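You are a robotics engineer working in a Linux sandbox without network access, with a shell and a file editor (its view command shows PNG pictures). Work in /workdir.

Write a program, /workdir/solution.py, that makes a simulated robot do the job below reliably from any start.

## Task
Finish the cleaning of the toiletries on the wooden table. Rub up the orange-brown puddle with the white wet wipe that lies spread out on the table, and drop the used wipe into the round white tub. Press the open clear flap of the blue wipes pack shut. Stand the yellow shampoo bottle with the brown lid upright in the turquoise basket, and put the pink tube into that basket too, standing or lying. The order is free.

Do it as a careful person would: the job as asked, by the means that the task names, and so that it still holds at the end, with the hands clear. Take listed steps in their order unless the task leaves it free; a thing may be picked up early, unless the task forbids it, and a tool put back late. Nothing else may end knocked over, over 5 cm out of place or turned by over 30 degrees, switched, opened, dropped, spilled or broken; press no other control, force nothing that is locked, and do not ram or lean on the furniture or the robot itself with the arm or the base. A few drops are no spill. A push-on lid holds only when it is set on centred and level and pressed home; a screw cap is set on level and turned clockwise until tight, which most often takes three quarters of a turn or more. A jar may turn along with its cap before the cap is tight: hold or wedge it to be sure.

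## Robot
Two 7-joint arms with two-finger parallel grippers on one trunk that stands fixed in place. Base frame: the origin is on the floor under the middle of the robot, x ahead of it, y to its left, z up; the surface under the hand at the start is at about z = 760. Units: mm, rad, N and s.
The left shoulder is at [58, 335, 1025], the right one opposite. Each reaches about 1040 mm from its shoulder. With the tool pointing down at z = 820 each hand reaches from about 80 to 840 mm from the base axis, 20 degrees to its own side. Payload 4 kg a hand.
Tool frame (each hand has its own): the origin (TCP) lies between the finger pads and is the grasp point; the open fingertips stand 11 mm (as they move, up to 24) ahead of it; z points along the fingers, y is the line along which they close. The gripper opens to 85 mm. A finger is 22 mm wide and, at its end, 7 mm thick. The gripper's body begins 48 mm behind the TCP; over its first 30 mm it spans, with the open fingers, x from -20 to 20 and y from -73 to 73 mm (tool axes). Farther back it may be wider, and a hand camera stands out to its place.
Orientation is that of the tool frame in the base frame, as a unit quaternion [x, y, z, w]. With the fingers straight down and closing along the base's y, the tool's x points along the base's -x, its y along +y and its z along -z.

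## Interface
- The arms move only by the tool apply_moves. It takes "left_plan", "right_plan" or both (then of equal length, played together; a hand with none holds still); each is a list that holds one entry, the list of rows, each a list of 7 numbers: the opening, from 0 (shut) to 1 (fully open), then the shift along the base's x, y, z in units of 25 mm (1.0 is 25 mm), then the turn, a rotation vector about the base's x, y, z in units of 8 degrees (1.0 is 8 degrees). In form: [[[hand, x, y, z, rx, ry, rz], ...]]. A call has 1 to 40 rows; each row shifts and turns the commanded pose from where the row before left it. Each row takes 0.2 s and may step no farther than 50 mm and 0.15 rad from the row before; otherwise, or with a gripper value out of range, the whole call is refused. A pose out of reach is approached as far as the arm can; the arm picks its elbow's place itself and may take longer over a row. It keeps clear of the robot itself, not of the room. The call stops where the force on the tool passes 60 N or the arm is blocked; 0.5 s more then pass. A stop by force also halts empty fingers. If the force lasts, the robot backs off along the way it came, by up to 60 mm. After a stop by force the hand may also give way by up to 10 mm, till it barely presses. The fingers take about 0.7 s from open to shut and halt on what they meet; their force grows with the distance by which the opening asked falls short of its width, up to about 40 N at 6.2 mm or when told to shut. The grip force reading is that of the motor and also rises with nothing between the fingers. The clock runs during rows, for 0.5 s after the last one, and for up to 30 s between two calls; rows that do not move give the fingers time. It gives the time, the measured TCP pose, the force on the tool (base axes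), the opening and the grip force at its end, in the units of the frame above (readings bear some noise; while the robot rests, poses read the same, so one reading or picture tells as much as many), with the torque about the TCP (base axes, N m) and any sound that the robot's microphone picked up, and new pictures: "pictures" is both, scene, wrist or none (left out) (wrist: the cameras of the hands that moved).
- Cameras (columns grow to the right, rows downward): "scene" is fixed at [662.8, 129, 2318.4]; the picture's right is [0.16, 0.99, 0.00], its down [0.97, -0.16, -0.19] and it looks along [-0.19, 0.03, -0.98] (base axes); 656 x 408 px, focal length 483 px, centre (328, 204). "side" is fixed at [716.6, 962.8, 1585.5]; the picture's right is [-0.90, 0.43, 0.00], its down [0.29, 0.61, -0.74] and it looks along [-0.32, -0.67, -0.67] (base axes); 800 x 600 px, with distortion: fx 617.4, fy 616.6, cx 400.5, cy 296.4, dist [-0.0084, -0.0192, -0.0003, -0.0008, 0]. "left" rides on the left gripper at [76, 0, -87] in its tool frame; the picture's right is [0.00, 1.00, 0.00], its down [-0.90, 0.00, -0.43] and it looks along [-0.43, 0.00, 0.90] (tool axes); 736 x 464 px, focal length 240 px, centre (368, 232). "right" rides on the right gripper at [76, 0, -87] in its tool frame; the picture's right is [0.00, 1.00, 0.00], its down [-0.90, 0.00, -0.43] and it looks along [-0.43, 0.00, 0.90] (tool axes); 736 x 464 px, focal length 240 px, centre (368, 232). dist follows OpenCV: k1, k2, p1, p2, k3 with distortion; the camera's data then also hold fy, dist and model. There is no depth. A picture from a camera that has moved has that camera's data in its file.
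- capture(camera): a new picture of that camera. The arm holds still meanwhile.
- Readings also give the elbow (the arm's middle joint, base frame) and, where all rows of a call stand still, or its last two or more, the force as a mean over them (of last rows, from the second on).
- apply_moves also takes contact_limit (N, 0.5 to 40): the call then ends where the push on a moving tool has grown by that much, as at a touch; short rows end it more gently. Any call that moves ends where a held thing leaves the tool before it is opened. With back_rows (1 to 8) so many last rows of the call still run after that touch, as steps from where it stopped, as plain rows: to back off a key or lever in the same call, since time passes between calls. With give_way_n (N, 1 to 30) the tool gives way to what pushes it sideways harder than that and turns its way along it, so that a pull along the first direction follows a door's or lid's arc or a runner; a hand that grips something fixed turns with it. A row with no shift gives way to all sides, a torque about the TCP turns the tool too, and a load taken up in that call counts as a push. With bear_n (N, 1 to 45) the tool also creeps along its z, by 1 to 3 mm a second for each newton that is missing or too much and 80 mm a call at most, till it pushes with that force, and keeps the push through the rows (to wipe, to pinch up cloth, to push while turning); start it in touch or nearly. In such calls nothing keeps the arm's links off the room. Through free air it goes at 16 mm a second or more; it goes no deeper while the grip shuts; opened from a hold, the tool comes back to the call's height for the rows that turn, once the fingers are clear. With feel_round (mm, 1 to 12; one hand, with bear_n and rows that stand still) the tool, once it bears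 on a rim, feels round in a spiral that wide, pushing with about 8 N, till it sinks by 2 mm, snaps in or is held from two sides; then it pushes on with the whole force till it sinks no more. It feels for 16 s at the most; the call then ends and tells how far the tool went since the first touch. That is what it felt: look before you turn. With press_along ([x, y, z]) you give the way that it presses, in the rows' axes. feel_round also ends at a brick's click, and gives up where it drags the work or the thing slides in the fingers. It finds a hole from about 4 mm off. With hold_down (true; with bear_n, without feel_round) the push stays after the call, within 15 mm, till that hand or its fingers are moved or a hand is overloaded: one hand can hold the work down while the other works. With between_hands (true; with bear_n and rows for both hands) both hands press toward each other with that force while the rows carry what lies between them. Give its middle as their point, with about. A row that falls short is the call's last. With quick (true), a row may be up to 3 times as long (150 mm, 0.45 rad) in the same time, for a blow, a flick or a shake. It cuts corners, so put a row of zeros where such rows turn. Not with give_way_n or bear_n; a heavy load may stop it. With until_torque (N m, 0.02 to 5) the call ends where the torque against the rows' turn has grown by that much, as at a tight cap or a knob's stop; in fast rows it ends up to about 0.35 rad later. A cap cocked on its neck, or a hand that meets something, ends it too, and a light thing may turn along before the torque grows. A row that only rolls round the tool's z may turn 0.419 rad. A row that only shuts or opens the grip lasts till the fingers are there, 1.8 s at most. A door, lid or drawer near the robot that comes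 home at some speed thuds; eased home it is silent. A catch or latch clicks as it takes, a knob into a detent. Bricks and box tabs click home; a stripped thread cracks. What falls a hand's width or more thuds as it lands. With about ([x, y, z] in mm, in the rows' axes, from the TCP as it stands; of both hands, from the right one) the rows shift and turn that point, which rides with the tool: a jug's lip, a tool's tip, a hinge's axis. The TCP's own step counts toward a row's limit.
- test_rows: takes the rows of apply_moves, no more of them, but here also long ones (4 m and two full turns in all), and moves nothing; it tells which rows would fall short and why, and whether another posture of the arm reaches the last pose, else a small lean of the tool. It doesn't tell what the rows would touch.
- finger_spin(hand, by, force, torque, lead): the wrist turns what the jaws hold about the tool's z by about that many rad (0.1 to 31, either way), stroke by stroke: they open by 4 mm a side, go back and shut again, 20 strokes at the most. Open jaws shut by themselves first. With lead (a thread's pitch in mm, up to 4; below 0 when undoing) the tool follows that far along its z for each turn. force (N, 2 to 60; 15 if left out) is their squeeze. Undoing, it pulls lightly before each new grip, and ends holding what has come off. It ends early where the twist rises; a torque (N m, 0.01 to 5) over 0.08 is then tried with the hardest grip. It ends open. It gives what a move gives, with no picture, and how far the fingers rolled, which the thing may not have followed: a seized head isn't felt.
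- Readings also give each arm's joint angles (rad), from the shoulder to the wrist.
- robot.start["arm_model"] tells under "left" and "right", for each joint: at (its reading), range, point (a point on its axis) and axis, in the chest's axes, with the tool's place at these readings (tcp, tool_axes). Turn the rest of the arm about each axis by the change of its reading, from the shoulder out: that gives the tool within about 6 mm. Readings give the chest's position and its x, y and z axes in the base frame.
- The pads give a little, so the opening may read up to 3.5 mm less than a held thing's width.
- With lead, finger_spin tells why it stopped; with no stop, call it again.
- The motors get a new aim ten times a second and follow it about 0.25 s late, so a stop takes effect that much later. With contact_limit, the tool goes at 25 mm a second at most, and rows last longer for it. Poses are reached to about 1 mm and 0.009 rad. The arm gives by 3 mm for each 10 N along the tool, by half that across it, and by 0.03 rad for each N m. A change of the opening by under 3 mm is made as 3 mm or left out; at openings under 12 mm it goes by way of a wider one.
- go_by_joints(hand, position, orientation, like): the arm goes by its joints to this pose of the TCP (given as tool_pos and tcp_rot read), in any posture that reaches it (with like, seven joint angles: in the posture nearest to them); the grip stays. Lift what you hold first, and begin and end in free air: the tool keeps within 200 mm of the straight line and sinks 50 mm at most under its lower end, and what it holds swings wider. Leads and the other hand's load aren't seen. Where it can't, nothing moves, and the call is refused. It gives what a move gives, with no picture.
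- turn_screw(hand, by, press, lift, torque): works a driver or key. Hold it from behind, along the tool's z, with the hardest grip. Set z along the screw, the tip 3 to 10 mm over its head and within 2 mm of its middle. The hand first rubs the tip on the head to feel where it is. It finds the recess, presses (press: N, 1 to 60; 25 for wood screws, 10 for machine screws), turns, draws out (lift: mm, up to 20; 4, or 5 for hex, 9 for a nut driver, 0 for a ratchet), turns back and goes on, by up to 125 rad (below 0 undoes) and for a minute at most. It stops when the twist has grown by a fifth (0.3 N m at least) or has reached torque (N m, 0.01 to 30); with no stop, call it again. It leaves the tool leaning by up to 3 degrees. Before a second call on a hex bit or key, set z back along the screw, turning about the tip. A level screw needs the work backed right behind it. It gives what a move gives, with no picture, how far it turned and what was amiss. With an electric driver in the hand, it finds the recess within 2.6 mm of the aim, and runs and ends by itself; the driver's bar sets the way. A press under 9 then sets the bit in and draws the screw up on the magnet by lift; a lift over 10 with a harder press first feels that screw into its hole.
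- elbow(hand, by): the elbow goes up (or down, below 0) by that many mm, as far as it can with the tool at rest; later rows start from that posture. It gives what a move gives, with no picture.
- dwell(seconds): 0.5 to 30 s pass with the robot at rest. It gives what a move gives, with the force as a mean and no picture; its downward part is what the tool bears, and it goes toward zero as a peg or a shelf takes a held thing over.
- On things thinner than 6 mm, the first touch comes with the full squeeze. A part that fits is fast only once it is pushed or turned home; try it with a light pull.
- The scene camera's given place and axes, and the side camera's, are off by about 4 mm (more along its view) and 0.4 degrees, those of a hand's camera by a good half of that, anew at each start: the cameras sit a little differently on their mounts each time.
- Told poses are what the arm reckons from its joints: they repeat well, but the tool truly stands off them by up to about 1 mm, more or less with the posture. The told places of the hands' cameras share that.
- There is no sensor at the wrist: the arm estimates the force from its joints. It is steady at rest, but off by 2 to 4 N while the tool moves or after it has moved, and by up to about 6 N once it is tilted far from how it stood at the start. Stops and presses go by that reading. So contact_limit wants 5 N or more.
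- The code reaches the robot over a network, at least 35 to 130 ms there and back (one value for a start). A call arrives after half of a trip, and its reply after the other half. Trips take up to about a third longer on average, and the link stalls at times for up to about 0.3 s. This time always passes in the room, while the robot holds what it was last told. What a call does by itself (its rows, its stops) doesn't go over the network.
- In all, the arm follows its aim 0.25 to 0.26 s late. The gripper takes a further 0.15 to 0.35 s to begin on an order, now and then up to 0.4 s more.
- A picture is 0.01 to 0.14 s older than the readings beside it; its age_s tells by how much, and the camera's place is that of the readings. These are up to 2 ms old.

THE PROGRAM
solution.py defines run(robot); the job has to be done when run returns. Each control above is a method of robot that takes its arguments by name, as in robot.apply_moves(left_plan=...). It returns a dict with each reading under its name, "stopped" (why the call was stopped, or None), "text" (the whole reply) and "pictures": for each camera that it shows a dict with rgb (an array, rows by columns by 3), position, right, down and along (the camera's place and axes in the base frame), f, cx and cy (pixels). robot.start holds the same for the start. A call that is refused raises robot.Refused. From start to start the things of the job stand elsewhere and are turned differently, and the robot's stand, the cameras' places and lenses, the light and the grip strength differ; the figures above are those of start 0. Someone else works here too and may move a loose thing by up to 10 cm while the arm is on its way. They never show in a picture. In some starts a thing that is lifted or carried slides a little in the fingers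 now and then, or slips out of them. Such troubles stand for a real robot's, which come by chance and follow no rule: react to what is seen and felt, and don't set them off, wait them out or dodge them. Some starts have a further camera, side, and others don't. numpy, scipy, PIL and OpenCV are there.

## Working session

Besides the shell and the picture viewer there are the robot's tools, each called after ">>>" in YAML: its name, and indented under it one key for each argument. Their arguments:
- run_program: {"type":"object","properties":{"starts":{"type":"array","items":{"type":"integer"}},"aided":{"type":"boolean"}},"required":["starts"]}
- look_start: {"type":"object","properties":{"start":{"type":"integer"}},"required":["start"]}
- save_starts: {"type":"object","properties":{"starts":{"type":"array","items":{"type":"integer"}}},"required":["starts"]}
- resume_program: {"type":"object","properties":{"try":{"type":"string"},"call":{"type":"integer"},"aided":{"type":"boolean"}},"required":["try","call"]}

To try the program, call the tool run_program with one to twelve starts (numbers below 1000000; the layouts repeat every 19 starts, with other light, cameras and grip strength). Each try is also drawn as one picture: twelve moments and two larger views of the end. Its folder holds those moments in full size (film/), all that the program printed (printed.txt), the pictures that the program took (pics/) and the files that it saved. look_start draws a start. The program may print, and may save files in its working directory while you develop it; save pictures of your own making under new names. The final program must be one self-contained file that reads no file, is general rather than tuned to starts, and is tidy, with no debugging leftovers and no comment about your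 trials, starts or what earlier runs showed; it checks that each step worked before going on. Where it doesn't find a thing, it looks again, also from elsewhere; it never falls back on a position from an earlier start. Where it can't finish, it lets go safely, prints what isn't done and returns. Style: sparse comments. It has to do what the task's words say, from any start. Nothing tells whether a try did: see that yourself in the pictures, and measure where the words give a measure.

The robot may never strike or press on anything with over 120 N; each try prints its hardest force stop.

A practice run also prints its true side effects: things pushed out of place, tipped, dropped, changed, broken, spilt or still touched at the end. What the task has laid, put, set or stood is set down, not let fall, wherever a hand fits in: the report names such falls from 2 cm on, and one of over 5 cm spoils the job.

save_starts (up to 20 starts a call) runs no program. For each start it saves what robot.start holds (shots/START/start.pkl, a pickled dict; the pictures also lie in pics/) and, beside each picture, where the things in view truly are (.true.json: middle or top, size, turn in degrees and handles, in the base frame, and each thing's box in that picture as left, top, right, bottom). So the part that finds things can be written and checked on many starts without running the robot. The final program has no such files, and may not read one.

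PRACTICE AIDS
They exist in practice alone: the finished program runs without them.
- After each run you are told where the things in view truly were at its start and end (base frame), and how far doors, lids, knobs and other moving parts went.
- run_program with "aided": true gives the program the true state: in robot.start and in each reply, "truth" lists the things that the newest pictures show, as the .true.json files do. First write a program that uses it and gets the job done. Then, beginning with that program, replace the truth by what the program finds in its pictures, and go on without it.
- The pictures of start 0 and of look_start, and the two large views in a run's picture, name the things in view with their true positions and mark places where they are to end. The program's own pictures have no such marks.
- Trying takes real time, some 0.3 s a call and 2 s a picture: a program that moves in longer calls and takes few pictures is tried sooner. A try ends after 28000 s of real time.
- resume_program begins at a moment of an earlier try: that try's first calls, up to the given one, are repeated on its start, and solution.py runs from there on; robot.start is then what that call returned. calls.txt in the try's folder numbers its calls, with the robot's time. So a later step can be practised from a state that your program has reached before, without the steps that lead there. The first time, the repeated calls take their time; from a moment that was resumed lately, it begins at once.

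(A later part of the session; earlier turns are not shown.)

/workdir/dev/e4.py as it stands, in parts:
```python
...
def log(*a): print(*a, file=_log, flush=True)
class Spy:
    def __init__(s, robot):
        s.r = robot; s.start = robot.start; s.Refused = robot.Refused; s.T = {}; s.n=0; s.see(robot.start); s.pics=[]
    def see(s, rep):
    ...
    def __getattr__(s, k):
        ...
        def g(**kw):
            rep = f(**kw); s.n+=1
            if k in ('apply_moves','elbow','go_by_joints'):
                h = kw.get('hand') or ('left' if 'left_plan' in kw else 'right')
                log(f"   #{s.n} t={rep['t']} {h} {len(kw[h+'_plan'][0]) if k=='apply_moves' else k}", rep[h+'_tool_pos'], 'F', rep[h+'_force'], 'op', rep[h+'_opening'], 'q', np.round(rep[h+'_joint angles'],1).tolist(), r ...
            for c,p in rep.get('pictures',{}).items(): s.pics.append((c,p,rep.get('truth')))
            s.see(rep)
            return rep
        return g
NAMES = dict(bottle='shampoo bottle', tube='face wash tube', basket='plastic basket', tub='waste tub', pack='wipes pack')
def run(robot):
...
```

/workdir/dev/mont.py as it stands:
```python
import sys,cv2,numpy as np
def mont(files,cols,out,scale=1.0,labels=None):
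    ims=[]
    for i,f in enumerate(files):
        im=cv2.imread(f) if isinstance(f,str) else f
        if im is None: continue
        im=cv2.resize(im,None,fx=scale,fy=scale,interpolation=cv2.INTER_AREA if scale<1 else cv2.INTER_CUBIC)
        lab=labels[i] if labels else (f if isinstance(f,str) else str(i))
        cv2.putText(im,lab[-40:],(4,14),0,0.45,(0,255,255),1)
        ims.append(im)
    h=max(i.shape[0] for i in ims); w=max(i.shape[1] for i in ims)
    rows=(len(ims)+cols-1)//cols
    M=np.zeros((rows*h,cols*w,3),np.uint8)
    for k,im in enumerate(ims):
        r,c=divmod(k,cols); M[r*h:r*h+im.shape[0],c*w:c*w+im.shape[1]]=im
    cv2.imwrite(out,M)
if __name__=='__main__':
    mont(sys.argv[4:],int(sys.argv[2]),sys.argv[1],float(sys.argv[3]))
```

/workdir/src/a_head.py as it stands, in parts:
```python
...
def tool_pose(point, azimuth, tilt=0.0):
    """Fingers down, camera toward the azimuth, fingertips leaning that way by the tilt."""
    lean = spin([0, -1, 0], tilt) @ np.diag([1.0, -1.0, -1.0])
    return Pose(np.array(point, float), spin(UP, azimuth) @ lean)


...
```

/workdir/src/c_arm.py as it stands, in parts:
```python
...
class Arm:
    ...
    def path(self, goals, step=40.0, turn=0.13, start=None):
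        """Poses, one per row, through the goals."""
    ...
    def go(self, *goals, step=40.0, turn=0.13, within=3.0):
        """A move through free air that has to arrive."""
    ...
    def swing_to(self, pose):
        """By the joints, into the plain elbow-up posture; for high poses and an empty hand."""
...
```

View /workdir/dev/m1.png

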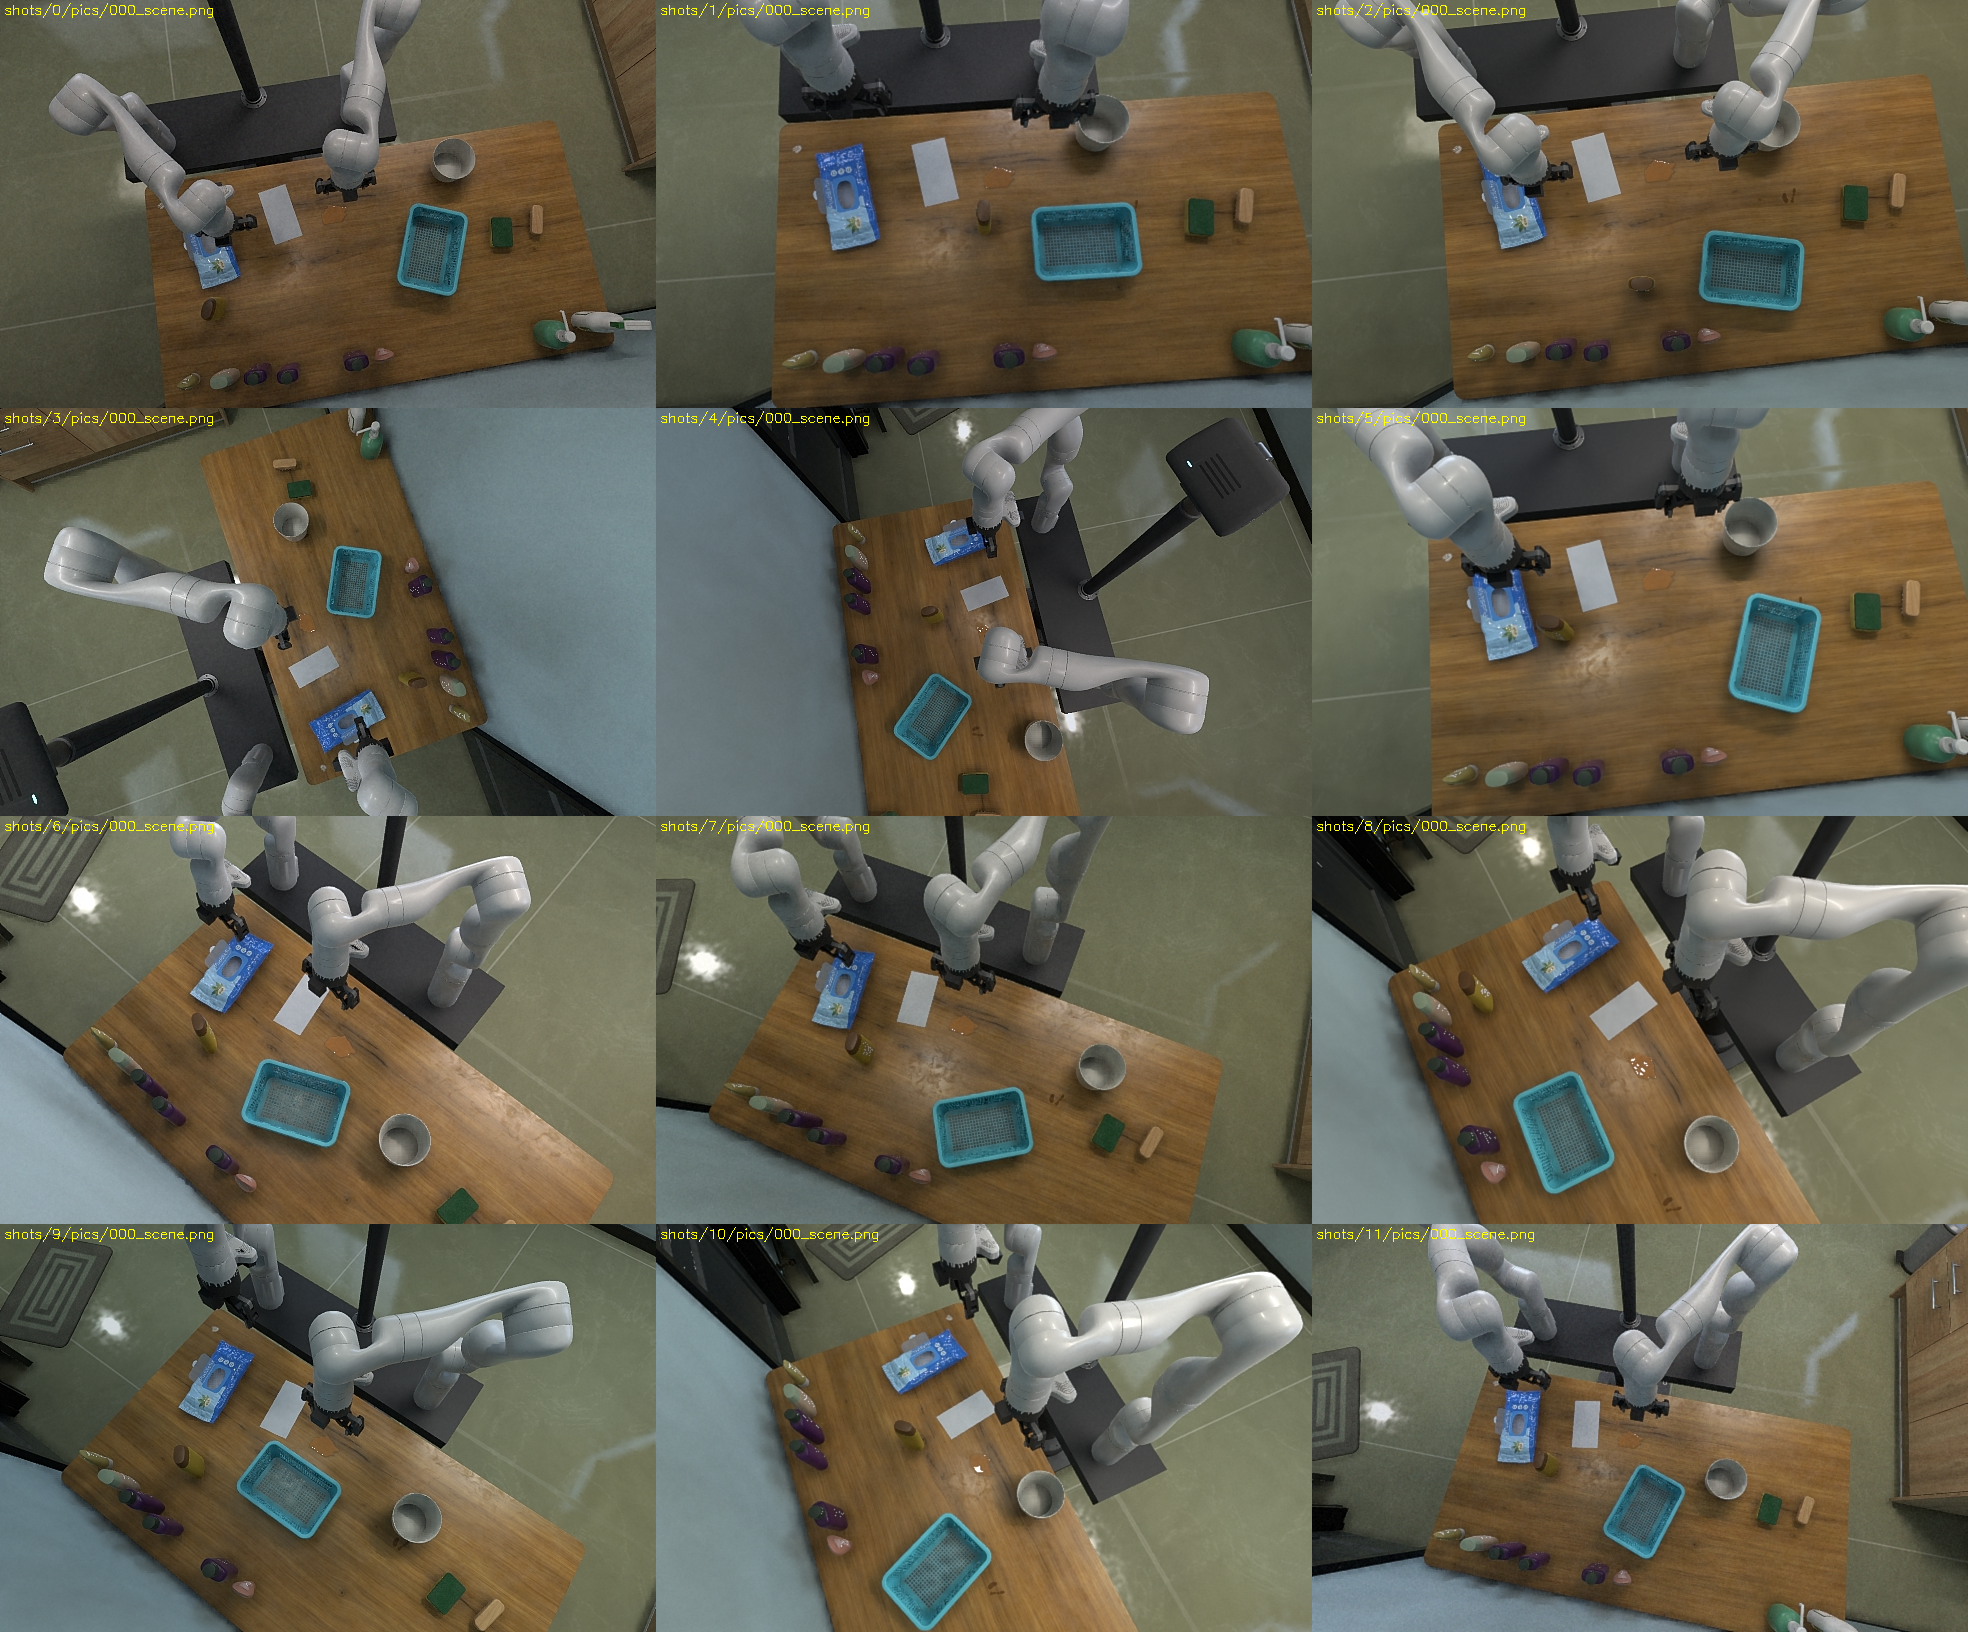

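```bash
cd /workdir && python - <<'E'
import sys,pickle; sys.path[:0]=['dev']
from mont import mont
P=pickle.load(open('runs/008_start5/pics.pkl','rb'))
ims=[p['rgb'][:,:,::-1].copy() for c,p,t in P]
print(len(ims),[c for c,p,t in P], P[1][1].keys())
mont(ims[:21],3,'dev/m1.png',0.85)
print(P[-1][2])
E
```

```text
21 ['scene', 'left', 'right', 'left', 'left', 'left', 'scene', 'left', 'left', 'left', 'left', 'scene', 'left', 'right', 'right', 'left', 'left', 'left', 'scene', 'left', 'right'] dict_keys(['position', 'right', 'down', 'along', 'f', 'cx', 'cy', 'age_s', 'rgb'])
[{'name': 'wet wipe', 'centre': [371.0, 25.0, 761.0], 'corners': [[467.0, -1.0, 761.0], [451.0, 91.0, 760.0], [273.0, 61.0, 760.0], [289.0, -31.0, 761.0]], 'top_z': 762.0, 'own_corners': [[451.0, 91.0, 760.0], [273.0, 61.0, 760.0], [280.0, 24.0, 761.0], [457.0, 54.0, 761.0]], 'lies_open': 0.66}, {'name': 'waste tub', 'centre': [309.0, 441.0, 813.0], 'size': [132.0, 129.0, 105.0], 'yaw': 90.0, 'tilt': 0, 'foot_top_z': [760.0, 865.0]}, {'name': 'wipes pack flap', 'centre': [434.0, -246.0, 823.0], 'handles': [[437.0, -264.0, 853.0]], 'moves': 'turns', 'axis': [0.99, 0.17, 0.0], 'pivot': [432.0, -232.0, 797.0], 'now': 120.0, 'shut_open': [0.0, 176.0]}, {'name': 'shampoo bottle', 'centre': [602.0, 467.0, 836.0], 'size': [69.0, 36.0, 147.0], 'yaw': 106.0, 'tilt': 0, 'foot_top_z': [763.0, 910.0]}, {'name': 'basket', 'top': [630.0, 456.0, 764.0], 'size': [207.0, 129.0], 'yaw': -21.0}, {'name': 'face wash tube', 'centre': [681.0, 438.0, 836.0], 'size': [58.0, 34.0, 125.0], 'yaw': -37.0, 'tilt': 180, 'foot_top_z': [773.0, 898.0]}, {'name': 'plastic basket', 'centre': [630.0, 456.0, 800.0], 'size': [262.0, 184.0, 80.0], 'yaw': -21.0, 'tilt': 0, 'foot_top_z': [760.0, 840.0]}, {'name': 'shampoo bottle lid', 'centre':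 [602.0, 467.0, 918.0], 'handles': [[619.0, 471.0, 909.0]], 'moves': 'turns', 'axis': [0.27, -0.96, 0.0], 'pivot': [586.0, 462.0, 903.0], 'now': -0.0, 'shut_open': [0.0, 150.0]}, {'name': 'wipes pack', 'centre': [427.0, -204.0, 778.0], 'size': [273.0, 128.0, 36.0], 'yaw': -170.0, 'tilt': 0, 'foot_top_z': [760.0, 796.0]}, {'name': 'tube cap', 'centre': [681.0, 438.0, 774.0], 'size': [35.0, 35.0, 22.0], 'yaw': -37.0, 'tilt': 180, 'foot_top_z': [763.0, 785.0]}, {'name': 'sun lotion tube', 'centre': [833.0, -304.0, 833.0], 'size': [42.0, 35.0, 125.0], 'yaw': -98.0, 'tilt': 180, 'foot_top_z': [771.0, 896.0]}, {'name': 'body wash bottle lid', 'centre': [838.0, -198.0, 889.0], 'handles': [[820.0, -198.0, 888.0]], 'moves': 'turns', 'axis': [-0.02, 1.0, 0.0], 'pivot': [856.0, -198.0, 877.0], 'now': -0.0, 'shut_open': [0.0, 150.0]}, {'name': 'bottle cap', 'centre': [852.0, 188.0, 924.0], 'size': [32.0, 32.0, 30.0], 'yaw': -87.0, 'tilt': 0, 'foot_top_z': [908.0, 939.0]}]
```

View /workdir/dev/m1.png

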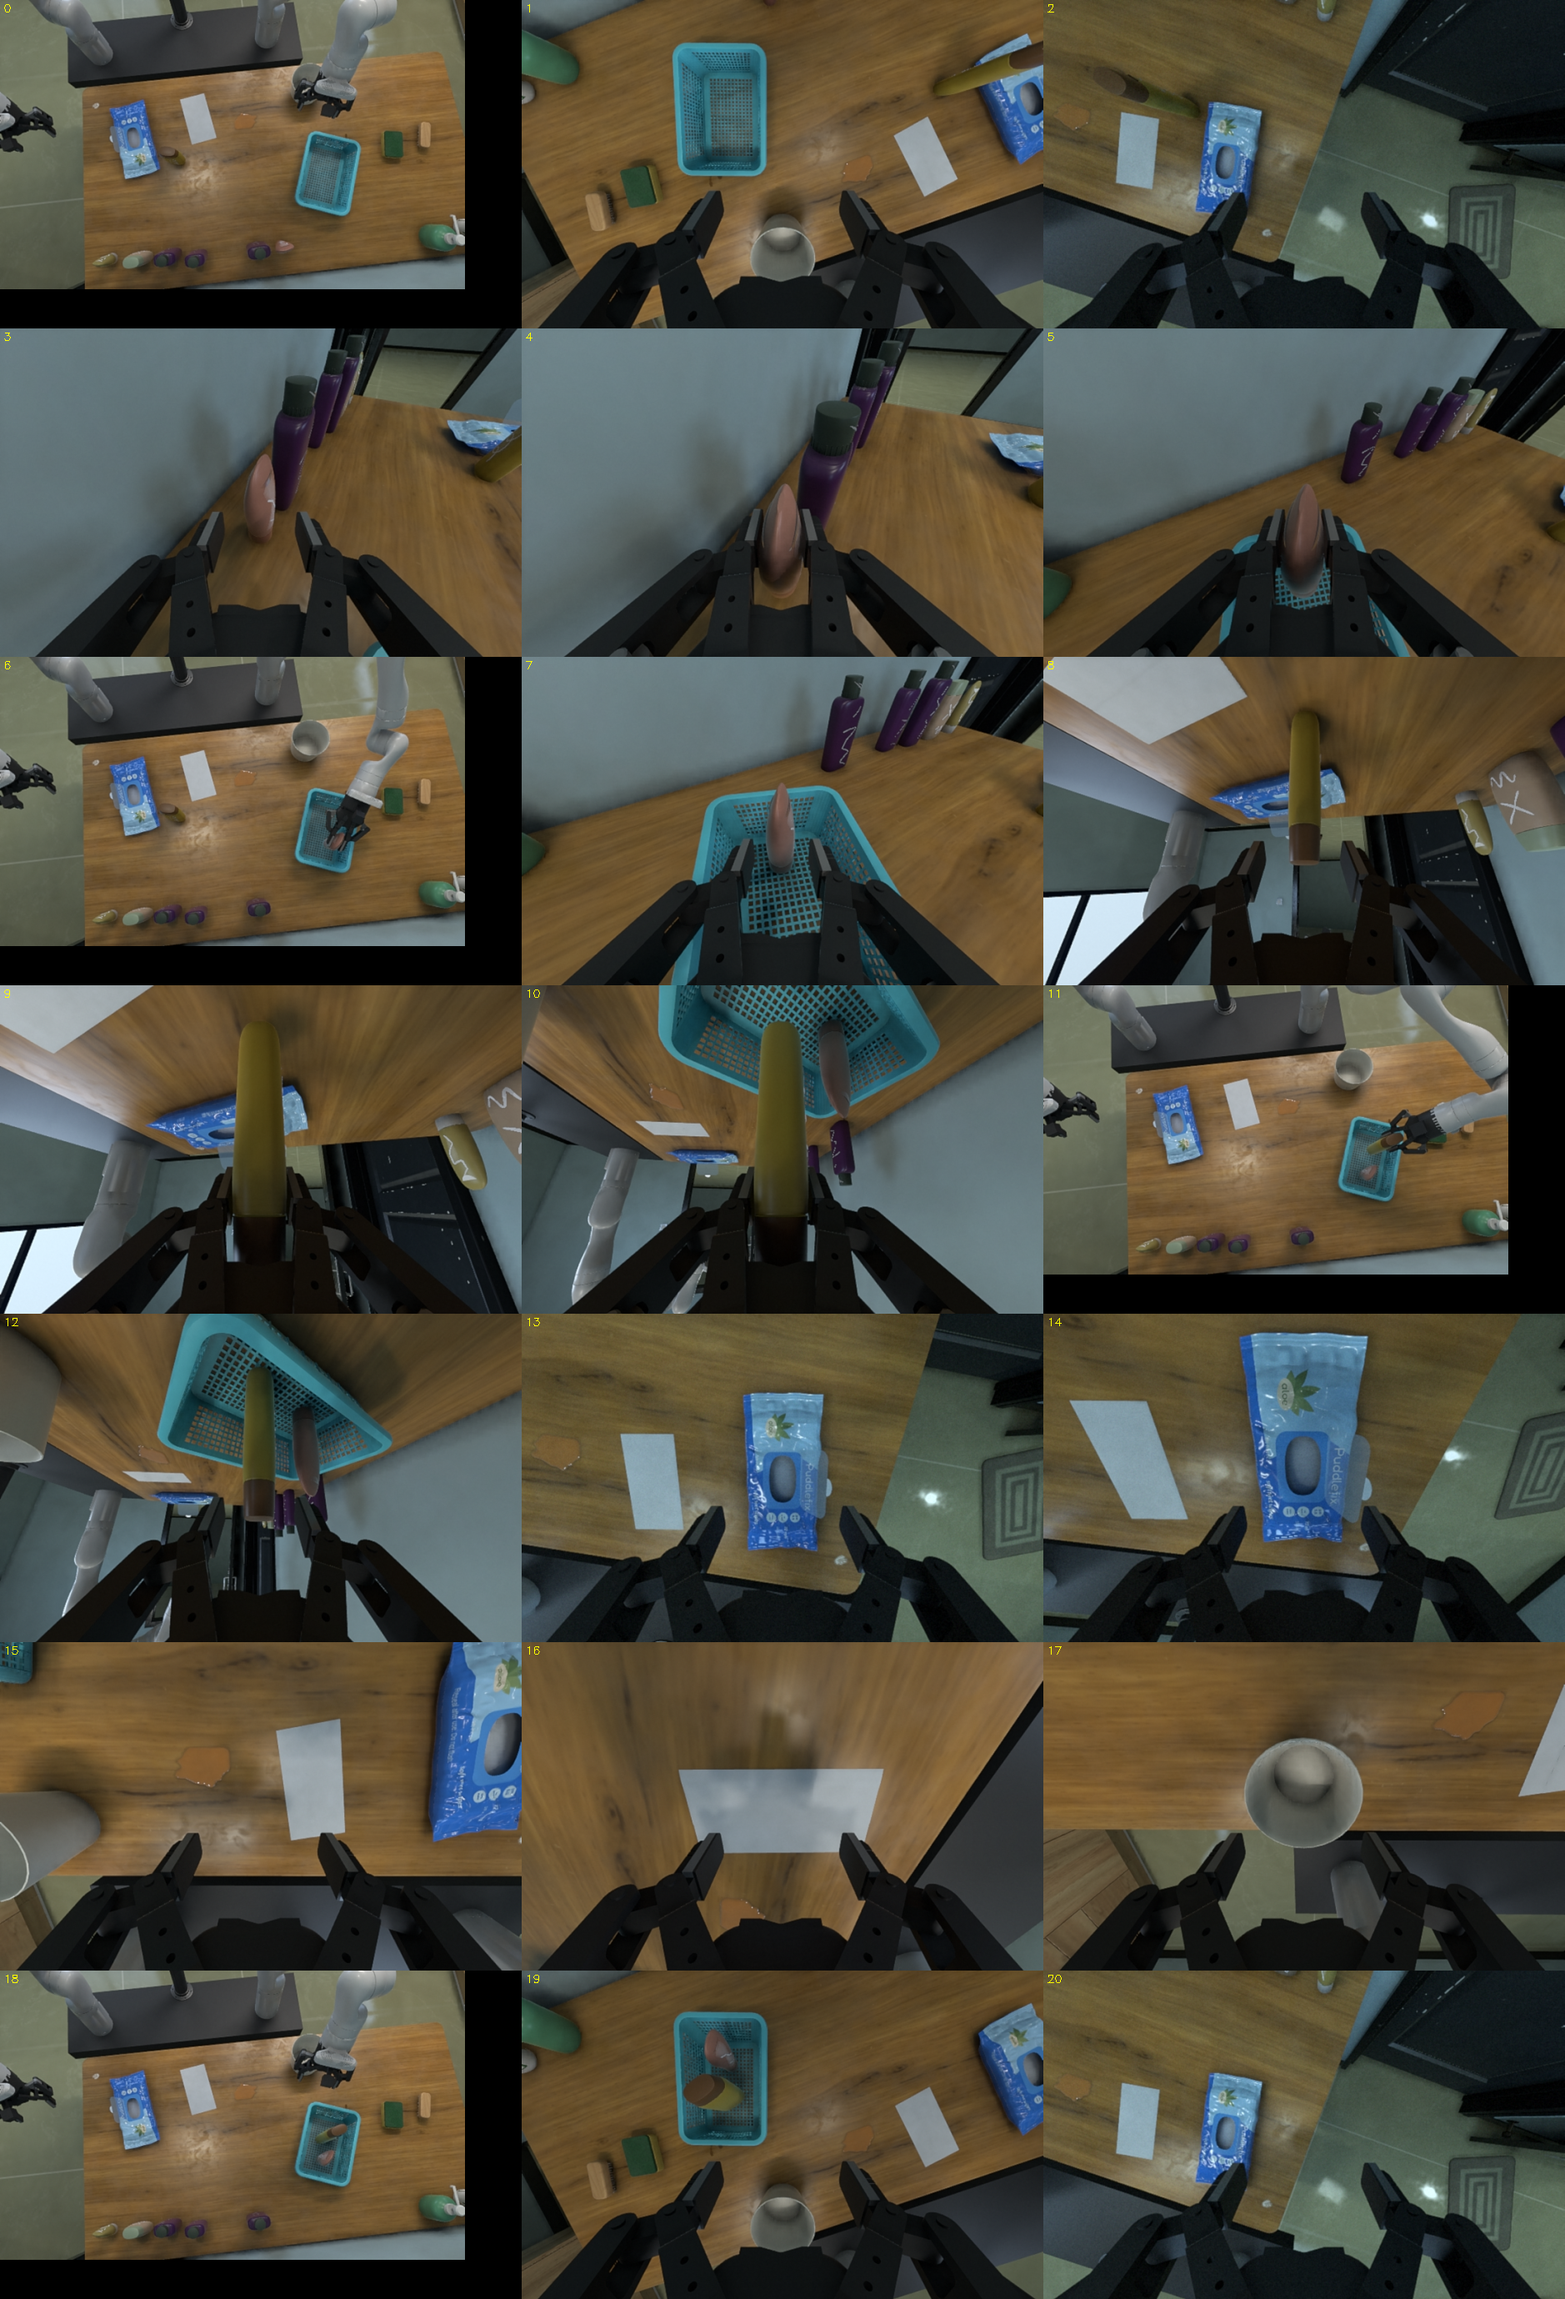

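```bash
cd /workdir && python - <<'E'
src=open('dev/e4.py').read()
spy=src[:src.index("NAMES = dict")]
spy=spy.replace("s.pics.append((c,p,rep.get('truth')))","s.pics.append((c,p,dict(s.T2(rep)),{k:v for k,v in s.S.items() if k not in ('pictures','truth','text','scene','side','left','right')}))")
spy=spy.replace("            for c,p in rep.get('pictures'","            s.S.update(rep)\n            for c,p in rep.get('pictures'")
spy=spy.replace("s.pics=[]","s.pics=[]; s.S=dict(robot.start); s.A={t['name']:t for t in robot.start.get('truth',[])}\n    def T2(s,rep):\n        s.A.update({t['name']:t for t in rep.get('truth',[])}); return s.A")
open('dev/spy.py','w').write(spy)
E
cat dev/spy.py | head -12
cat > dev/e5.py <<'E'
def run(robot):
    robot = Spy(robot); state = dict(robot.start)
    log([k for k in state], list(state['pictures']))
    arms = [Arm(robot, state, n) for n in ('left','right')]
    for a in arms: a.swing_to(tool_pose([400, 330*a.side, 1120], -15*a.side, 8))
    for c in state['pictures']: robot.capture(camera=c)
    for a in arms: a.go(tool_pose([440, 330*a.side, 1090], -20*a.side, 42))
    for c in state['pictures']: robot.capture(camera=c)
    pickle.dump(robot.pics, open('pics.pkl','wb'))
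E
cat src/a_head.py src/c_arm.py src/d_plan.py dev/spy.py dev/e5.py > solution.py; df -h . | tail -1
```

```text
import time, pickle
_log=open('log.txt','w')
def log(*a): print(*a, file=_log, flush=True)
class Spy:
    def __init__(s, robot):
        s.r = robot; s.start = robot.start; s.Refused = robot.Refused; s.T = {}; s.n=0; s.see(robot.start); s.pics=[]; s.S=dict(robot.start); s.A={t['name']:t for t in robot.start.get('truth',[])}
    def T2(s,rep):
        s.A.update({t['name']:t for t in rep.get('truth',[])}); return s.A
    def see(s, rep):
        for t in rep.get('truth', []):
            n = t['name']
            if n not in ('wet wipe','waste tub','shampoo bottle','face wash tube','plastic basket','wipes pack'): continue
/dev/vda        252G  2.1G   80G   3% /
```

>>> run_program:
  starts: [20,21,22,23,24,25,26,27,28,29]
  aided: true

```text
start 20: the program ran to its end; ended at 17 s after 4 calls; force stops 0; side effects: none; picture: runs/009_start20/film.png
truly, at the start (base frame, mm): wet wipe middle [371.0, -25.0, 761.0], its own corners [[451.0, 41.0, 760.0], [273.0, 11.0, 760.0], [280.0, -26.0, 761.0], [457.0, 4.0, 761.0]], 66% lying open; waste tub middle [292.0, 428.0, 813.0], turned 172.0 degrees; wipes pack flap middle [434.0, -296.0, 823.0], turned to 120.0 degrees (shut 0.0, open 176.0); shampoo bottle middle [521.0, 105.0, 833.0], turned -2.0 degrees; basket top [598.0, 352.0, 764.0], turned 89.0 degrees; face wash tube middle [854.0, 222.0, 833.0], turned -82.0 degrees; plastic basket middle [598.0, 352.0, 800.0], turned 89.0 degrees; shampoo bottle lid middle [521.0, 105.0, 915.0], turned to -0.0 degrees (shut 0.0, open 150.0); wipes pack middle [427.0, -254.0, 778.0], turned -170.0 degrees; bottle cap middle [840.0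, -147.0, 932.0], turned -90.0 degrees
truly, at the end (base frame, mm): wet wipe middle [371.0, -25.0, 761.0], its own corners [[451.0, 41.0, 760.0], [273.0, 11.0, 760.0], [280.0, -26.0, 761.0], [457.0, 4.0, 761.0]], 66% lying open; waste tub middle [292.0, 428.0, 813.0], turned 172.0 degrees; wipes pack flap middle [434.0, -296.0, 823.0], turned to 120.0 degrees (shut 0.0, open 176.0); shampoo bottle middle [521.0, 105.0, 833.0], turned -2.0 degrees; basket top [598.0, 352.0, 764.0], turned 89.0 degrees; face wash tube middle [854.0, 222.0, 833.0], turned -82.0 degrees; plastic basket middle [598.0, 352.0, 800.0], turned 89.0 degrees; shampoo bottle lid middle [521.0, 105.0, 915.0], turned to -0.0 degrees (shut 0.0, open 150.0); wipes pack middle [427.0, -254.0, 778.0], turned -170.0 degrees
truly, parts that move: wipes pack flap turns from 0 (shut) to 176 (open) degrees: 120 at the start, 120 to 120 on the way, 120 at the end; shampoo bottle lid turns from 0 (shut) to 150 (open) degrees: -0 at the start, -0 to -0 on the way, -0 at the end

start 21: the program ran to its end; ended at 18 s after 4 calls; force stops 0; side effects: none; picture: runs/009_start21/film.png
truly, at the start (base frame, mm): wet wipe middle [371.0, 25.0, 761.0], its own corners [[451.0, 91.0, 760.0], [273.0, 61.0, 760.0], [280.0, 24.0, 761.0], [457.0, 54.0, 761.0]], 66% lying open; waste tub middle [325.0, 514.0, 813.0], turned -178.0 degrees; wipes pack flap middle [434.0, -246.0, 823.0], turned to 120.0 degrees (shut 0.0, open 176.0); shampoo bottle middle [701.0, 119.0, 833.0], turned 84.0 degrees; basket top [699.0, 406.0, 764.0], turned -103.0 degrees; face wash tube middle [854.0, 272.0, 833.0], turned -82.0 degrees; plastic basket middle [699.0, 406.0, 800.0], turned -103.0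 degrees; wipes pack middle [427.0, -204.0, 778.0], turned -170.0 degrees; shampoo bottle lid middle [701.0, 119.0, 915.0], turned to -0.0 degrees (shut 0.0, open 150.0)
truly, at the end (base frame, mm): wet wipe middle [371.0, 25.0, 761.0], its own corners [[451.0, 91.0, 760.0], [273.0, 61.0, 760.0], [280.0, 24.0, 761.0], [457.0, 54.0, 761.0]], 66% lying open; waste tub middle [325.0, 514.0, 813.0], turned -178.0 degrees; wipes pack flap middle [434.0, -246.0, 823.0], turned to 120.0 degrees (shut 0.0, open 176.0); shampoo bottle middle [701.0, 119.0, 833.0], turned 84.0 degrees; basket top [699.0, 406.0, 764.0], turned -103.0 degrees; face wash tube middle [854.0, 272.0, 833.0], turned -82.0 degrees; plastic basket middle [699.0, 406.0, 800.0], turned -103.0 degrees; wipes pack middle [427.0, -204.0, 778.0], turned -170.0 degrees; shampoo bottle lid middle [701.0, 119.0, 915.0], turned to -0.0 degrees (shut 0.0, open 150.0)
truly, parts that move: wipes pack flap turns from 0 (shut) to 176 (open) degrees: 120 at the start, 120 to 120 on the way, 120 at the end; shampoo bottle lid turns from 0 (shut) to 150 (open) degrees: -0 at the start, -0 to -0 on the way, -0 at the end

start 22: the program ran to its end; ended at 18 s after 4 calls; force stops 0; side effects: none; picture: runs/009_start22/film.png
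truly, at the start (base frame, mm): wet wipe middle [371.0, -75.0, 761.0], its own corners [[451.0, -9.0, 760.0], [273.0, -39.0, 760.0], [280.0, -76.0, 761.0], [457.0, -46.0, 761.0]], 66% lying open; waste tub middle [477.0, 482.0, 813.0], turned -162.0 degrees; wipes pack flap middle [434.0, -346.0, 823.0], turned to 120.0 degrees (shut 0.0, open 176.0); shampoo bottle middle [704.0, -226.0, 833.0], turned -9.0 degrees; basket top [625.0, 188.0, 764.0], turned 63.0 degrees; face wash tube middle [854.0, 172.0, 833.0], turned -82.0 degrees; plastic basket middle [625.0, 188.0, 800.0], turned 63.0 degrees; shampoo bottle lid middle [704.0, -226.0, 915.0], turned to -0.0 degrees (shut 0.0, open 150.0); wipes pack middle [427.0, -304.0, 778.0], turned -170.0 degrees
truly, at the end (base frame, mm): wet wipe middle [371.0, -75.0, 761.0], its own corners [[451.0, -9.0, 760.0], [273.0, -39.0, 760.0], [280.0, -76.0, 761.0], [457.0, -46.0, 761.0]], 66% lying open; waste tub middle [477.0, 482.0, 813.0], turned -162.0 degrees; wipes pack flap middle [434.0, -346.0, 823.0], turned to 120.0 degrees (shut 0.0, open 176.0); shampoo bottle middle [704.0, -226.0, 833.0], turned -9.0 degrees; basket top [625.0, 188.0, 764.0], turned 63.0 degrees; face wash tube middle [854.0, 172.0, 833.0], turned -82.0 degrees; plastic basket middle [625.0, 188.0, 800.0], turned 63.0 degrees; wipes pack middle [427.0, -304.0, 778.0], turned -170.0 degrees; shampoo bottle lid middle [704.0, -226.0, 915.0], turned to -0.0 degrees (shut 0.0, open 150.0); sponge middle [550.0, 620.0, 776.0]; body wash bottle lid middle [838.0, -298.0, 889.0], turned to -0.0 degrees (shut 0.0, open 150.0); bottle cap middle [840.0, -197.0, 932.0], turned -90.0 degrees
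truly, parts that move: wipes pack flap turns from 0 (shut) to 176 (open) degrees: 120 at the start, 120 to 120 on the way, 120 at the end; shampoo bottle lid turns from 0 (shut) to 150 (open) degrees: -0 at the start, -0 to -0 on the way, -0 at the end; body wash bottle lid turns from 0 (shut) to 150 (open) degrees: -0 at the start, -0 to -0 on the way, -0 at the end

start 23: the program ran to its end; ended at 18 s after 4 calls; force stops 0; side effects: none; picture: runs/009_start23/film.png
truly, at the start (base frame, mm): wet wipe middle [371.0, -75.0, 761.0], its own corners [[451.0, -9.0, 760.0], [273.0, -39.0, 760.0], [280.0, -76.0, 761.0], [457.0, -46.0, 761.0]], 66% lying open; waste tub middle [285.0, 510.0, 813.0], turned 106.0 degrees; wipes pack flap middle [434.0, -346.0, 823.0], turned to 120.0 degrees (shut 0.0, open 176.0); shampoo bottle middle [586.0, -8.0, 833.0], turned 3.0 degrees; basket top [649.0, 352.0, 764.0], turned 44.0 degrees; face wash tube middle [854.0, 172.0, 833.0], turned -82.0 degrees; plastic basket middle [649.0, 352.0, 800.0], turned 44.0 degrees; shampoo bottle lid middle [586.0, -8.0, 915.0], turned to -0.0 degrees (shut 0.0, open 150.0); wipes pack middle [427.0, -304.0, 778.0], turned -170.0 degrees
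truly, at the end (base frame, mm): wet wipe middle [371.0, -75.0, 761.0], its own corners [[451.0, -9.0, 760.0], [273.0, -39.0, 760.0], [280.0, -76.0, 761.0], [457.0, -46.0, 761.0]], 66% lying open; waste tub middle [285.0, 510.0, 813.0], turned 106.0 degrees; wipes pack flap middle [434.0, -346.0, 823.0], turned to 120.0 degrees (shut 0.0, open 176.0); shampoo bottle middle [586.0, -8.0, 833.0], turned 3.0 degrees; basket top [649.0, 352.0, 764.0], turned 44.0 degrees; face wash tube middle [854.0, 172.0, 833.0], turned -82.0 degrees; plastic basket middle [649.0, 352.0, 800.0], turned 44.0 degrees; wipes pack middle [427.0, -304.0, 778.0], turned -170.0 degrees; shampoo bottle lid middle [586.0, -8.0, 915.0], turned to -0.0 degrees (shut 0.0, open 150.0); sponge middle [550.0, 620.0, 776.0]; body wash bottle lid middle [838.0, -298.0, 889.0], turned to -0.0 degrees (shut 0.0, open 150.0); bottle cap middle [840.0, -197.0, 932.0], turned -90.0 degrees
truly, parts that move: wipes pack flap turns from 0 (shut) to 176 (open) degrees: 120 at the start, 120 to 120 on the way, 120 at the end; shampoo bottle lid turns from 0 (shut) to 150 (open) degrees: -0 at the start, -0 to -0 on the way, -0 at the end; body wash bottle lid turns from 0 (shut) to 150 (open) degrees: -0 at the start, -0 to -0 on the way, -0 at the end

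start 24: the program ran to its end; ended at 17 s after 4 calls; force stops 0; side effects: none; picture: runs/009_start24/film.png
truly, at the start (base frame, mm): wet wipe middle [371.0, 25.0, 761.0], its own corners [[451.0, 91.0, 760.0], [273.0, 61.0, 760.0], [280.0, 24.0, 761.0], [457.0, 54.0, 761.0]], 66% lying open; waste tub middle [309.0, 441.0, 813.0], turned 90.0 degrees; wipes pack flap middle [434.0, -246.0, 823.0], turned to 120.0 degrees (shut 0.0, open 176.0); shampoo bottle middle [517.0, -62.0, 833.0], turned 77.0 degrees; basket top [630.0, 456.0, 764.0], turned -21.0 degrees; face wash tube middle [854.0, 272.0, 833.0], turned -82.0 degrees; plastic basket middle [630.0, 456.0, 800.0], turned -21.0 degrees; shampoo bottle lid middle [517.0, -62.0, 915.0], turned to -0.0 degrees (shut 0.0, open 150.0); wipes pack middle [427.0, -204.0, 778.0], turned -170.0 degrees; bottle cap middle [840.0, -97.0, 932.0], turned -90.0 degrees; bottle cap middle [854.0, -9.0, 920.0], turned -88.0 degrees; body wash bottle lid middle [838.0, -198.0, 889.0], turned to -0.0 degrees (shut 0.0, open 150.0)
truly, at the end (base frame, mm): wet wipe middle [371.0, 25.0, 761.0], its own corners [[451.0, 91.0, 760.0], [273.0, 61.0, 760.0], [280.0, 24.0, 761.0], [457.0, 54.0, 761.0]], 66% lying open; waste tub middle [309.0, 441.0, 813.0], turned 90.0 degrees; wipes pack flap middle [434.0, -246.0, 823.0], turned to 120.0 degrees (shut 0.0, open 176.0); shampoo bottle middle [517.0, -62.0, 833.0], turned 77.0 degrees; basket top [630.0, 456.0, 764.0], turned -21.0 degrees; face wash tube middle [854.0, 272.0, 833.0], turned -82.0 degrees; plastic basket middle [630.0, 456.0, 800.0], turned -21.0 degrees; shampoo bottle lid middle [517.0, -62.0, 915.0], turned to -0.0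 degrees (shut 0.0, open 150.0); wipes pack middle [427.0, -204.0, 778.0], turned -170.0 degrees
truly, parts that move: wipes pack flap turns from 0 (shut) to 176 (open) degrees: 120 at the start, 120 to 120 on the way, 120 at the end; shampoo bottle lid turns from 0 (shut) to 150 (open) degrees: -0 at the start, -0 to -0 on the way, -0 at the end; body wash bottle lid turns from 0 (shut) to 150 (open) degrees: -0 at the start, -0 to -0 on the way, -0 at the end

start 25: the program ran to its end; ended at 18 s after 4 calls; force stops 0; side effects: none; picture: runs/009_start25/film.png
truly, at the start (base frame, mm): wet wipe middle [371.0, 25.0, 761.0], its own corners [[451.0, 91.0, 760.0], [273.0, 61.0, 760.0], [280.0, 24.0, 761.0], [457.0, 54.0, 761.0]], 66% lying open; waste tub middle [515.0, 510.0, 813.0], turned -148.0 degrees; wipes pack flap middle [434.0, -246.0, 823.0], turned to 120.0 degrees (shut 0.0, open 176.0); shampoo bottle middle [638.0, -92.0, 833.0], turned -124.0 degrees; basket top [617.0, 230.0, 764.0], turned 113.0 degrees; face wash tube middle [854.0, 272.0, 833.0], turned -82.0 degrees; plastic basket middle [617.0, 230.0, 800.0], turned 113.0 degrees; shampoo bottle lid middle [638.0, -92.0, 915.0], turned to -0.0 degrees (shut 0.0, open 150.0); wipes pack middle [427.0, -204.0, 778.0], turned -170.0 degrees
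truly, at the end (base frame, mm): wet wipe middle [371.0, 25.0, 761.0], its own corners [[451.0, 91.0, 760.0], [273.0, 61.0, 760.0], [280.0, 24.0, 761.0], [457.0, 54.0, 761.0]], 66% lying open; waste tub middle [515.0, 510.0, 813.0], turned -148.0 degrees; wipes pack flap middle [434.0, -246.0, 823.0], turned to 120.0 degrees (shut 0.0, open 176.0); shampoo bottle middle [638.0, -92.0, 833.0], turned -124.0 degrees; basket top [617.0, 230.0, 764.0], turned 113.0 degrees; face wash tube middle [854.0, 272.0, 833.0], turned -82.0 degrees; plastic basket middle [617.0, 230.0, 800.0], turned 113.0 degrees; wipes pack middle [427.0, -204.0, 778.0], turned -170.0 degrees; shampoo bottle lid middle [638.0, -92.0, 915.0], turned to -0.0 degrees (shut 0.0, open 150.0)
truly, parts that move: wipes pack flap turns from 0 (shut) to 176 (open) degrees: 120 at the start, 120 to 120 on the way, 120 at the end; shampoo bottle lid turns from 0 (shut) to 150 (open) degrees: -0 at the start, -0 to -0 on the way, -0 at the end

start 26: the program ran to its end; ended at 18 s after 4 calls; force stops 0; side effects: none; picture: runs/009_start26/film.png
truly, at the start (base frame, mm): wet wipe middle [371.0, 25.0, 761.0], its own corners [[451.0, 91.0, 760.0], [273.0, 61.0, 760.0], [280.0, 24.0, 761.0], [457.0, 54.0, 761.0]], 66% lying open; waste tub middle [393.0, 632.0, 813.0], turned -154.0 degrees; wipes pack flap middle [434.0, -246.0, 823.0], turned to 120.0 degrees (shut 0.0, open 176.0); shampoo bottle middle [600.0, -36.0, 833.0], turned -171.0 degrees; basket top [671.0, 376.0, 764.0], turned 122.0 degrees; face wash tube middle [854.0, 272.0, 833.0], turned -82.0 degrees; plastic basket middle [671.0, 376.0, 800.0], turned 122.0 degrees; shampoo bottle lid middle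 [600.0, -36.0, 915.0], turned to -0.0 degrees (shut 0.0, open 150.0); wipes pack middle [427.0, -204.0, 778.0], turned -170.0 degrees; bottle cap middle [840.0, -97.0, 932.0], turned -90.0 degrees; body wash bottle lid middle [838.0, -198.0, 889.0], turned to -0.0 degrees (shut 0.0, open 150.0); bottle cap middle [854.0, -9.0, 920.0], turned -88.0 degrees; tall lotion bottle middle [840.0, -97.0, 846.0], turned -90.0 degrees
truly, at the end (base frame, mm): wet wipe middle [371.0, 25.0, 761.0], its own corners [[451.0, 91.0, 760.0], [273.0, 61.0, 760.0], [280.0, 24.0, 761.0], [457.0, 54.0, 761.0]], 66% lying open; waste tub middle [393.0, 632.0, 813.0], turned -154.0 degrees; wipes pack flap middle [434.0, -246.0, 823.0], turned to 120.0 degrees (shut 0.0, open 176.0); shampoo bottle middle [600.0, -36.0, 833.0], turned -171.0 degrees; basket top [671.0, 376.0, 764.0], turned 122.0 degrees; face wash tube middle [854.0, 272.0, 833.0], turned -82.0 degrees; plastic basket middle [671.0, 376.0, 800.0], turned 122.0 degrees; wipes pack middle [427.0, -204.0, 778.0], turned -170.0 degrees; shampoo bottle lid middle [600.0, -36.0, 915.0], turned to -0.0 degrees (shut 0.0, open 150.0)
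truly, parts that move: wipes pack flap turns from 0 (shut) to 176 (open) degrees: 120 at the start, 120 to 120 on the way, 120 at the end; shampoo bottle lid turns from 0 (shut) to 150 (open) degrees: -0 at the start, -0 to -0 on the way, -0 at the end; body wash bottle lid turns from 0 (shut) to 150 (open) degrees: -0 at the start, -0 to -0 on the way, -0 at the end

start 27: the program ran to its end; ended at 18 s after 4 calls; force stops 0; side effects: none; picture: runs/009_start27/film.png
truly, at the start (base frame, mm): wet wipe middle [421.0, -25.0, 761.0], its own corners [[501.0, 41.0, 760.0], [323.0, 11.0, 760.0], [330.0, -26.0, 761.0], [507.0, 4.0, 761.0]], 66% lying open; waste tub middle [407.0, 417.0, 813.0], turned -134.0 degrees; wipes pack flap middle [484.0, -296.0, 823.0], turned to 120.0 degrees (shut 0.0, open 176.0); shampoo bottle middle [762.0, -231.0, 833.0], turned -106.0 degrees; basket top [712.0, 213.0, 764.0], turned -93.0 degrees; face wash tube middle [904.0, 222.0, 833.0], turned -82.0 degrees; plastic basket middle [712.0, 213.0, 800.0], turned -93.0 degrees; wipes pack middle [477.0, -254.0, 778.0], turned -170.0 degrees; shampoo bottle lid middle [762.0, -231.0, 915.0], turned to -0.0 degrees (shut 0.0, open 150.0)
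truly, at the end (base frame, mm): wet wipe middle [421.0, -25.0, 761.0], its own corners [[501.0, 41.0, 760.0], [323.0, 11.0, 760.0], [330.0, -26.0, 761.0], [507.0, 4.0, 761.0]], 66% lying open; waste tub middle [407.0, 417.0, 813.0], turned -134.0 degrees; wipes pack flap middle [484.0, -296.0, 823.0], turned to 120.0 degrees (shut 0.0, open 176.0); shampoo bottle middle [762.0, -231.0, 833.0], turned -106.0 degrees; basket top [712.0, 213.0, 764.0], turned -93.0 degrees; face wash tube middle [904.0, 222.0, 833.0], turned -82.0 degrees; plastic basket middle [712.0, 213.0, 800.0], turned -93.0 degrees; wipes pack middle [477.0, -254.0, 778.0], turned -170.0 degrees; shampoo bottle lid middle [762.0, -231.0, 915.0], turned to -0.0 degrees (shut 0.0, open 150.0)
truly, parts that move: wipes pack flap turns from 0 (shut) to 176 (open) degrees: 120 at the start, 120 to 120 on the way, 120 at the end; shampoo bottle lid turns from 0 (shut) to 150 (open) degrees: -0 at the start, -0 to -0 on the way, -0 at the end

start 28: the program ran to its end; ended at 18 s after 4 calls; force stops 0; side effects: none; picture: runs/009_start28/film.png
truly, at the start (base frame, mm): wet wipe middle [371.0, -25.0, 761.0], its own corners [[451.0, 41.0, 760.0], [273.0, 11.0, 760.0], [280.0, -26.0, 761.0], [457.0, 4.0, 761.0]], 66% lying open; waste tub middle [440.0, 490.0, 813.0], turned -106.0 degrees; wipes pack flap middle [434.0, -296.0, 823.0], turned to 120.0 degrees (shut 0.0, open 176.0); shampoo bottle middle [679.0, -118.0, 833.0], turned 40.0 degrees; basket top [574.0, 156.0, 764.0], turned 91.0 degrees; face wash tube middle [854.0, 222.0, 833.0], turned -82.0 degrees; plastic basket middle [574.0, 156.0, 800.0], turned 91.0 degrees; wipes pack middle [427.0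, -254.0, 778.0], turned -170.0 degrees; shampoo bottle lid middle [679.0, -118.0, 915.0], turned to -0.0 degrees (shut 0.0, open 150.0)
truly, at the end (base frame, mm): wet wipe middle [371.0, -25.0, 761.0], its own corners [[451.0, 41.0, 760.0], [273.0, 11.0, 760.0], [280.0, -26.0, 761.0], [457.0, 4.0, 761.0]], 66% lying open; waste tub middle [440.0, 490.0, 813.0], turned -106.0 degrees; wipes pack flap middle [434.0, -296.0, 823.0], turned to 120.0 degrees (shut 0.0, open 176.0); shampoo bottle middle [679.0, -118.0, 833.0], turned 40.0 degrees; basket top [574.0, 156.0, 764.0], turned 91.0 degrees; face wash tube middle [854.0, 222.0, 833.0], turned -82.0 degrees; plastic basket middle [574.0, 156.0, 800.0], turned 91.0 degrees; wipes pack middle [427.0, -254.0, 778.0], turned -170.0 degrees; shampoo bottle lid middle [679.0, -118.0, 915.0], turned to -0.0 degrees (shut 0.0, open 150.0)
truly, parts that move: wipes pack flap turns from 0 (shut) to 176 (open) degrees: 120 at the start, 120 to 120 on the way, 120 at the end; shampoo bottle lid turns from 0 (shut) to 150 (open) degrees: -0 at the start, -0 to -0 on the way, -0 at the end

start 29: the program ran to its end; ended at 17 s after 4 calls; force stops 0; side effects: none; picture: runs/009_start29/film.png
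truly, at the start (base frame, mm): wet wipe middle [421.0, 25.0, 761.0], its own corners [[501.0, 91.0, 760.0], [323.0, 61.0, 760.0], [330.0, 24.0, 761.0], [507.0, 54.0, 761.0]], 66% lying open; waste tub middle [342.0, 377.0, 813.0], turned -72.0 degrees; wipes pack flap middle [484.0, -246.0, 823.0], turned to 120.0 degrees (shut 0.0, open 176.0); shampoo bottle middle [618.0, 58.0, 833.0], turned -41.0 degrees; basket top [680.0, 438.0, 764.0], turned -158.0 degrees; face wash tube middle [904.0, 272.0, 833.0], turned -82.0 degrees; plastic basket middle [680.0, 438.0, 800.0], turned -158.0 degrees; shampoo bottle lid middle [618.0, 58.0, 915.0], turned to -0.0 degrees (shut 0.0, open 150.0); wipes pack middle [477.0, -204.0, 778.0], turned -170.0 degrees
truly, at the end (base frame, mm): wet wipe middle [421.0, 25.0, 761.0], its own corners [[501.0, 91.0, 760.0], [323.0, 61.0, 760.0], [330.0, 24.0, 761.0], [507.0, 54.0, 761.0]], 66% lying open; waste tub middle [342.0, 377.0, 813.0], turned -72.0 degrees; wipes pack flap middle [484.0, -246.0, 823.0], turned to 120.0 degrees (shut 0.0, open 176.0); shampoo bottle middle [618.0, 58.0, 833.0], turned -41.0 degrees; basket top [680.0, 438.0, 764.0], turned -158.0 degrees; face wash tube middle [904.0, 272.0, 833.0], turned -82.0 degrees; plastic basket middle [680.0, 438.0, 800.0], turned -158.0 degrees; wipes pack middle [477.0, -204.0, 778.0], turned -170.0 degrees; shampoo bottle lid middle [618.0, 58.0, 915.0], turned to -0.0 degrees (shut 0.0, open 150.0)
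truly, parts that move: wipes pack flap turns from 0 (shut) to 176 (open) degrees: 120 at the start, 120 to 120 on the way, 120 at the end; shampoo bottle lid turns from 0 (shut) to 150 (open) degrees: -0 at the start, -0 to -0 on the way, -0 at the end
```

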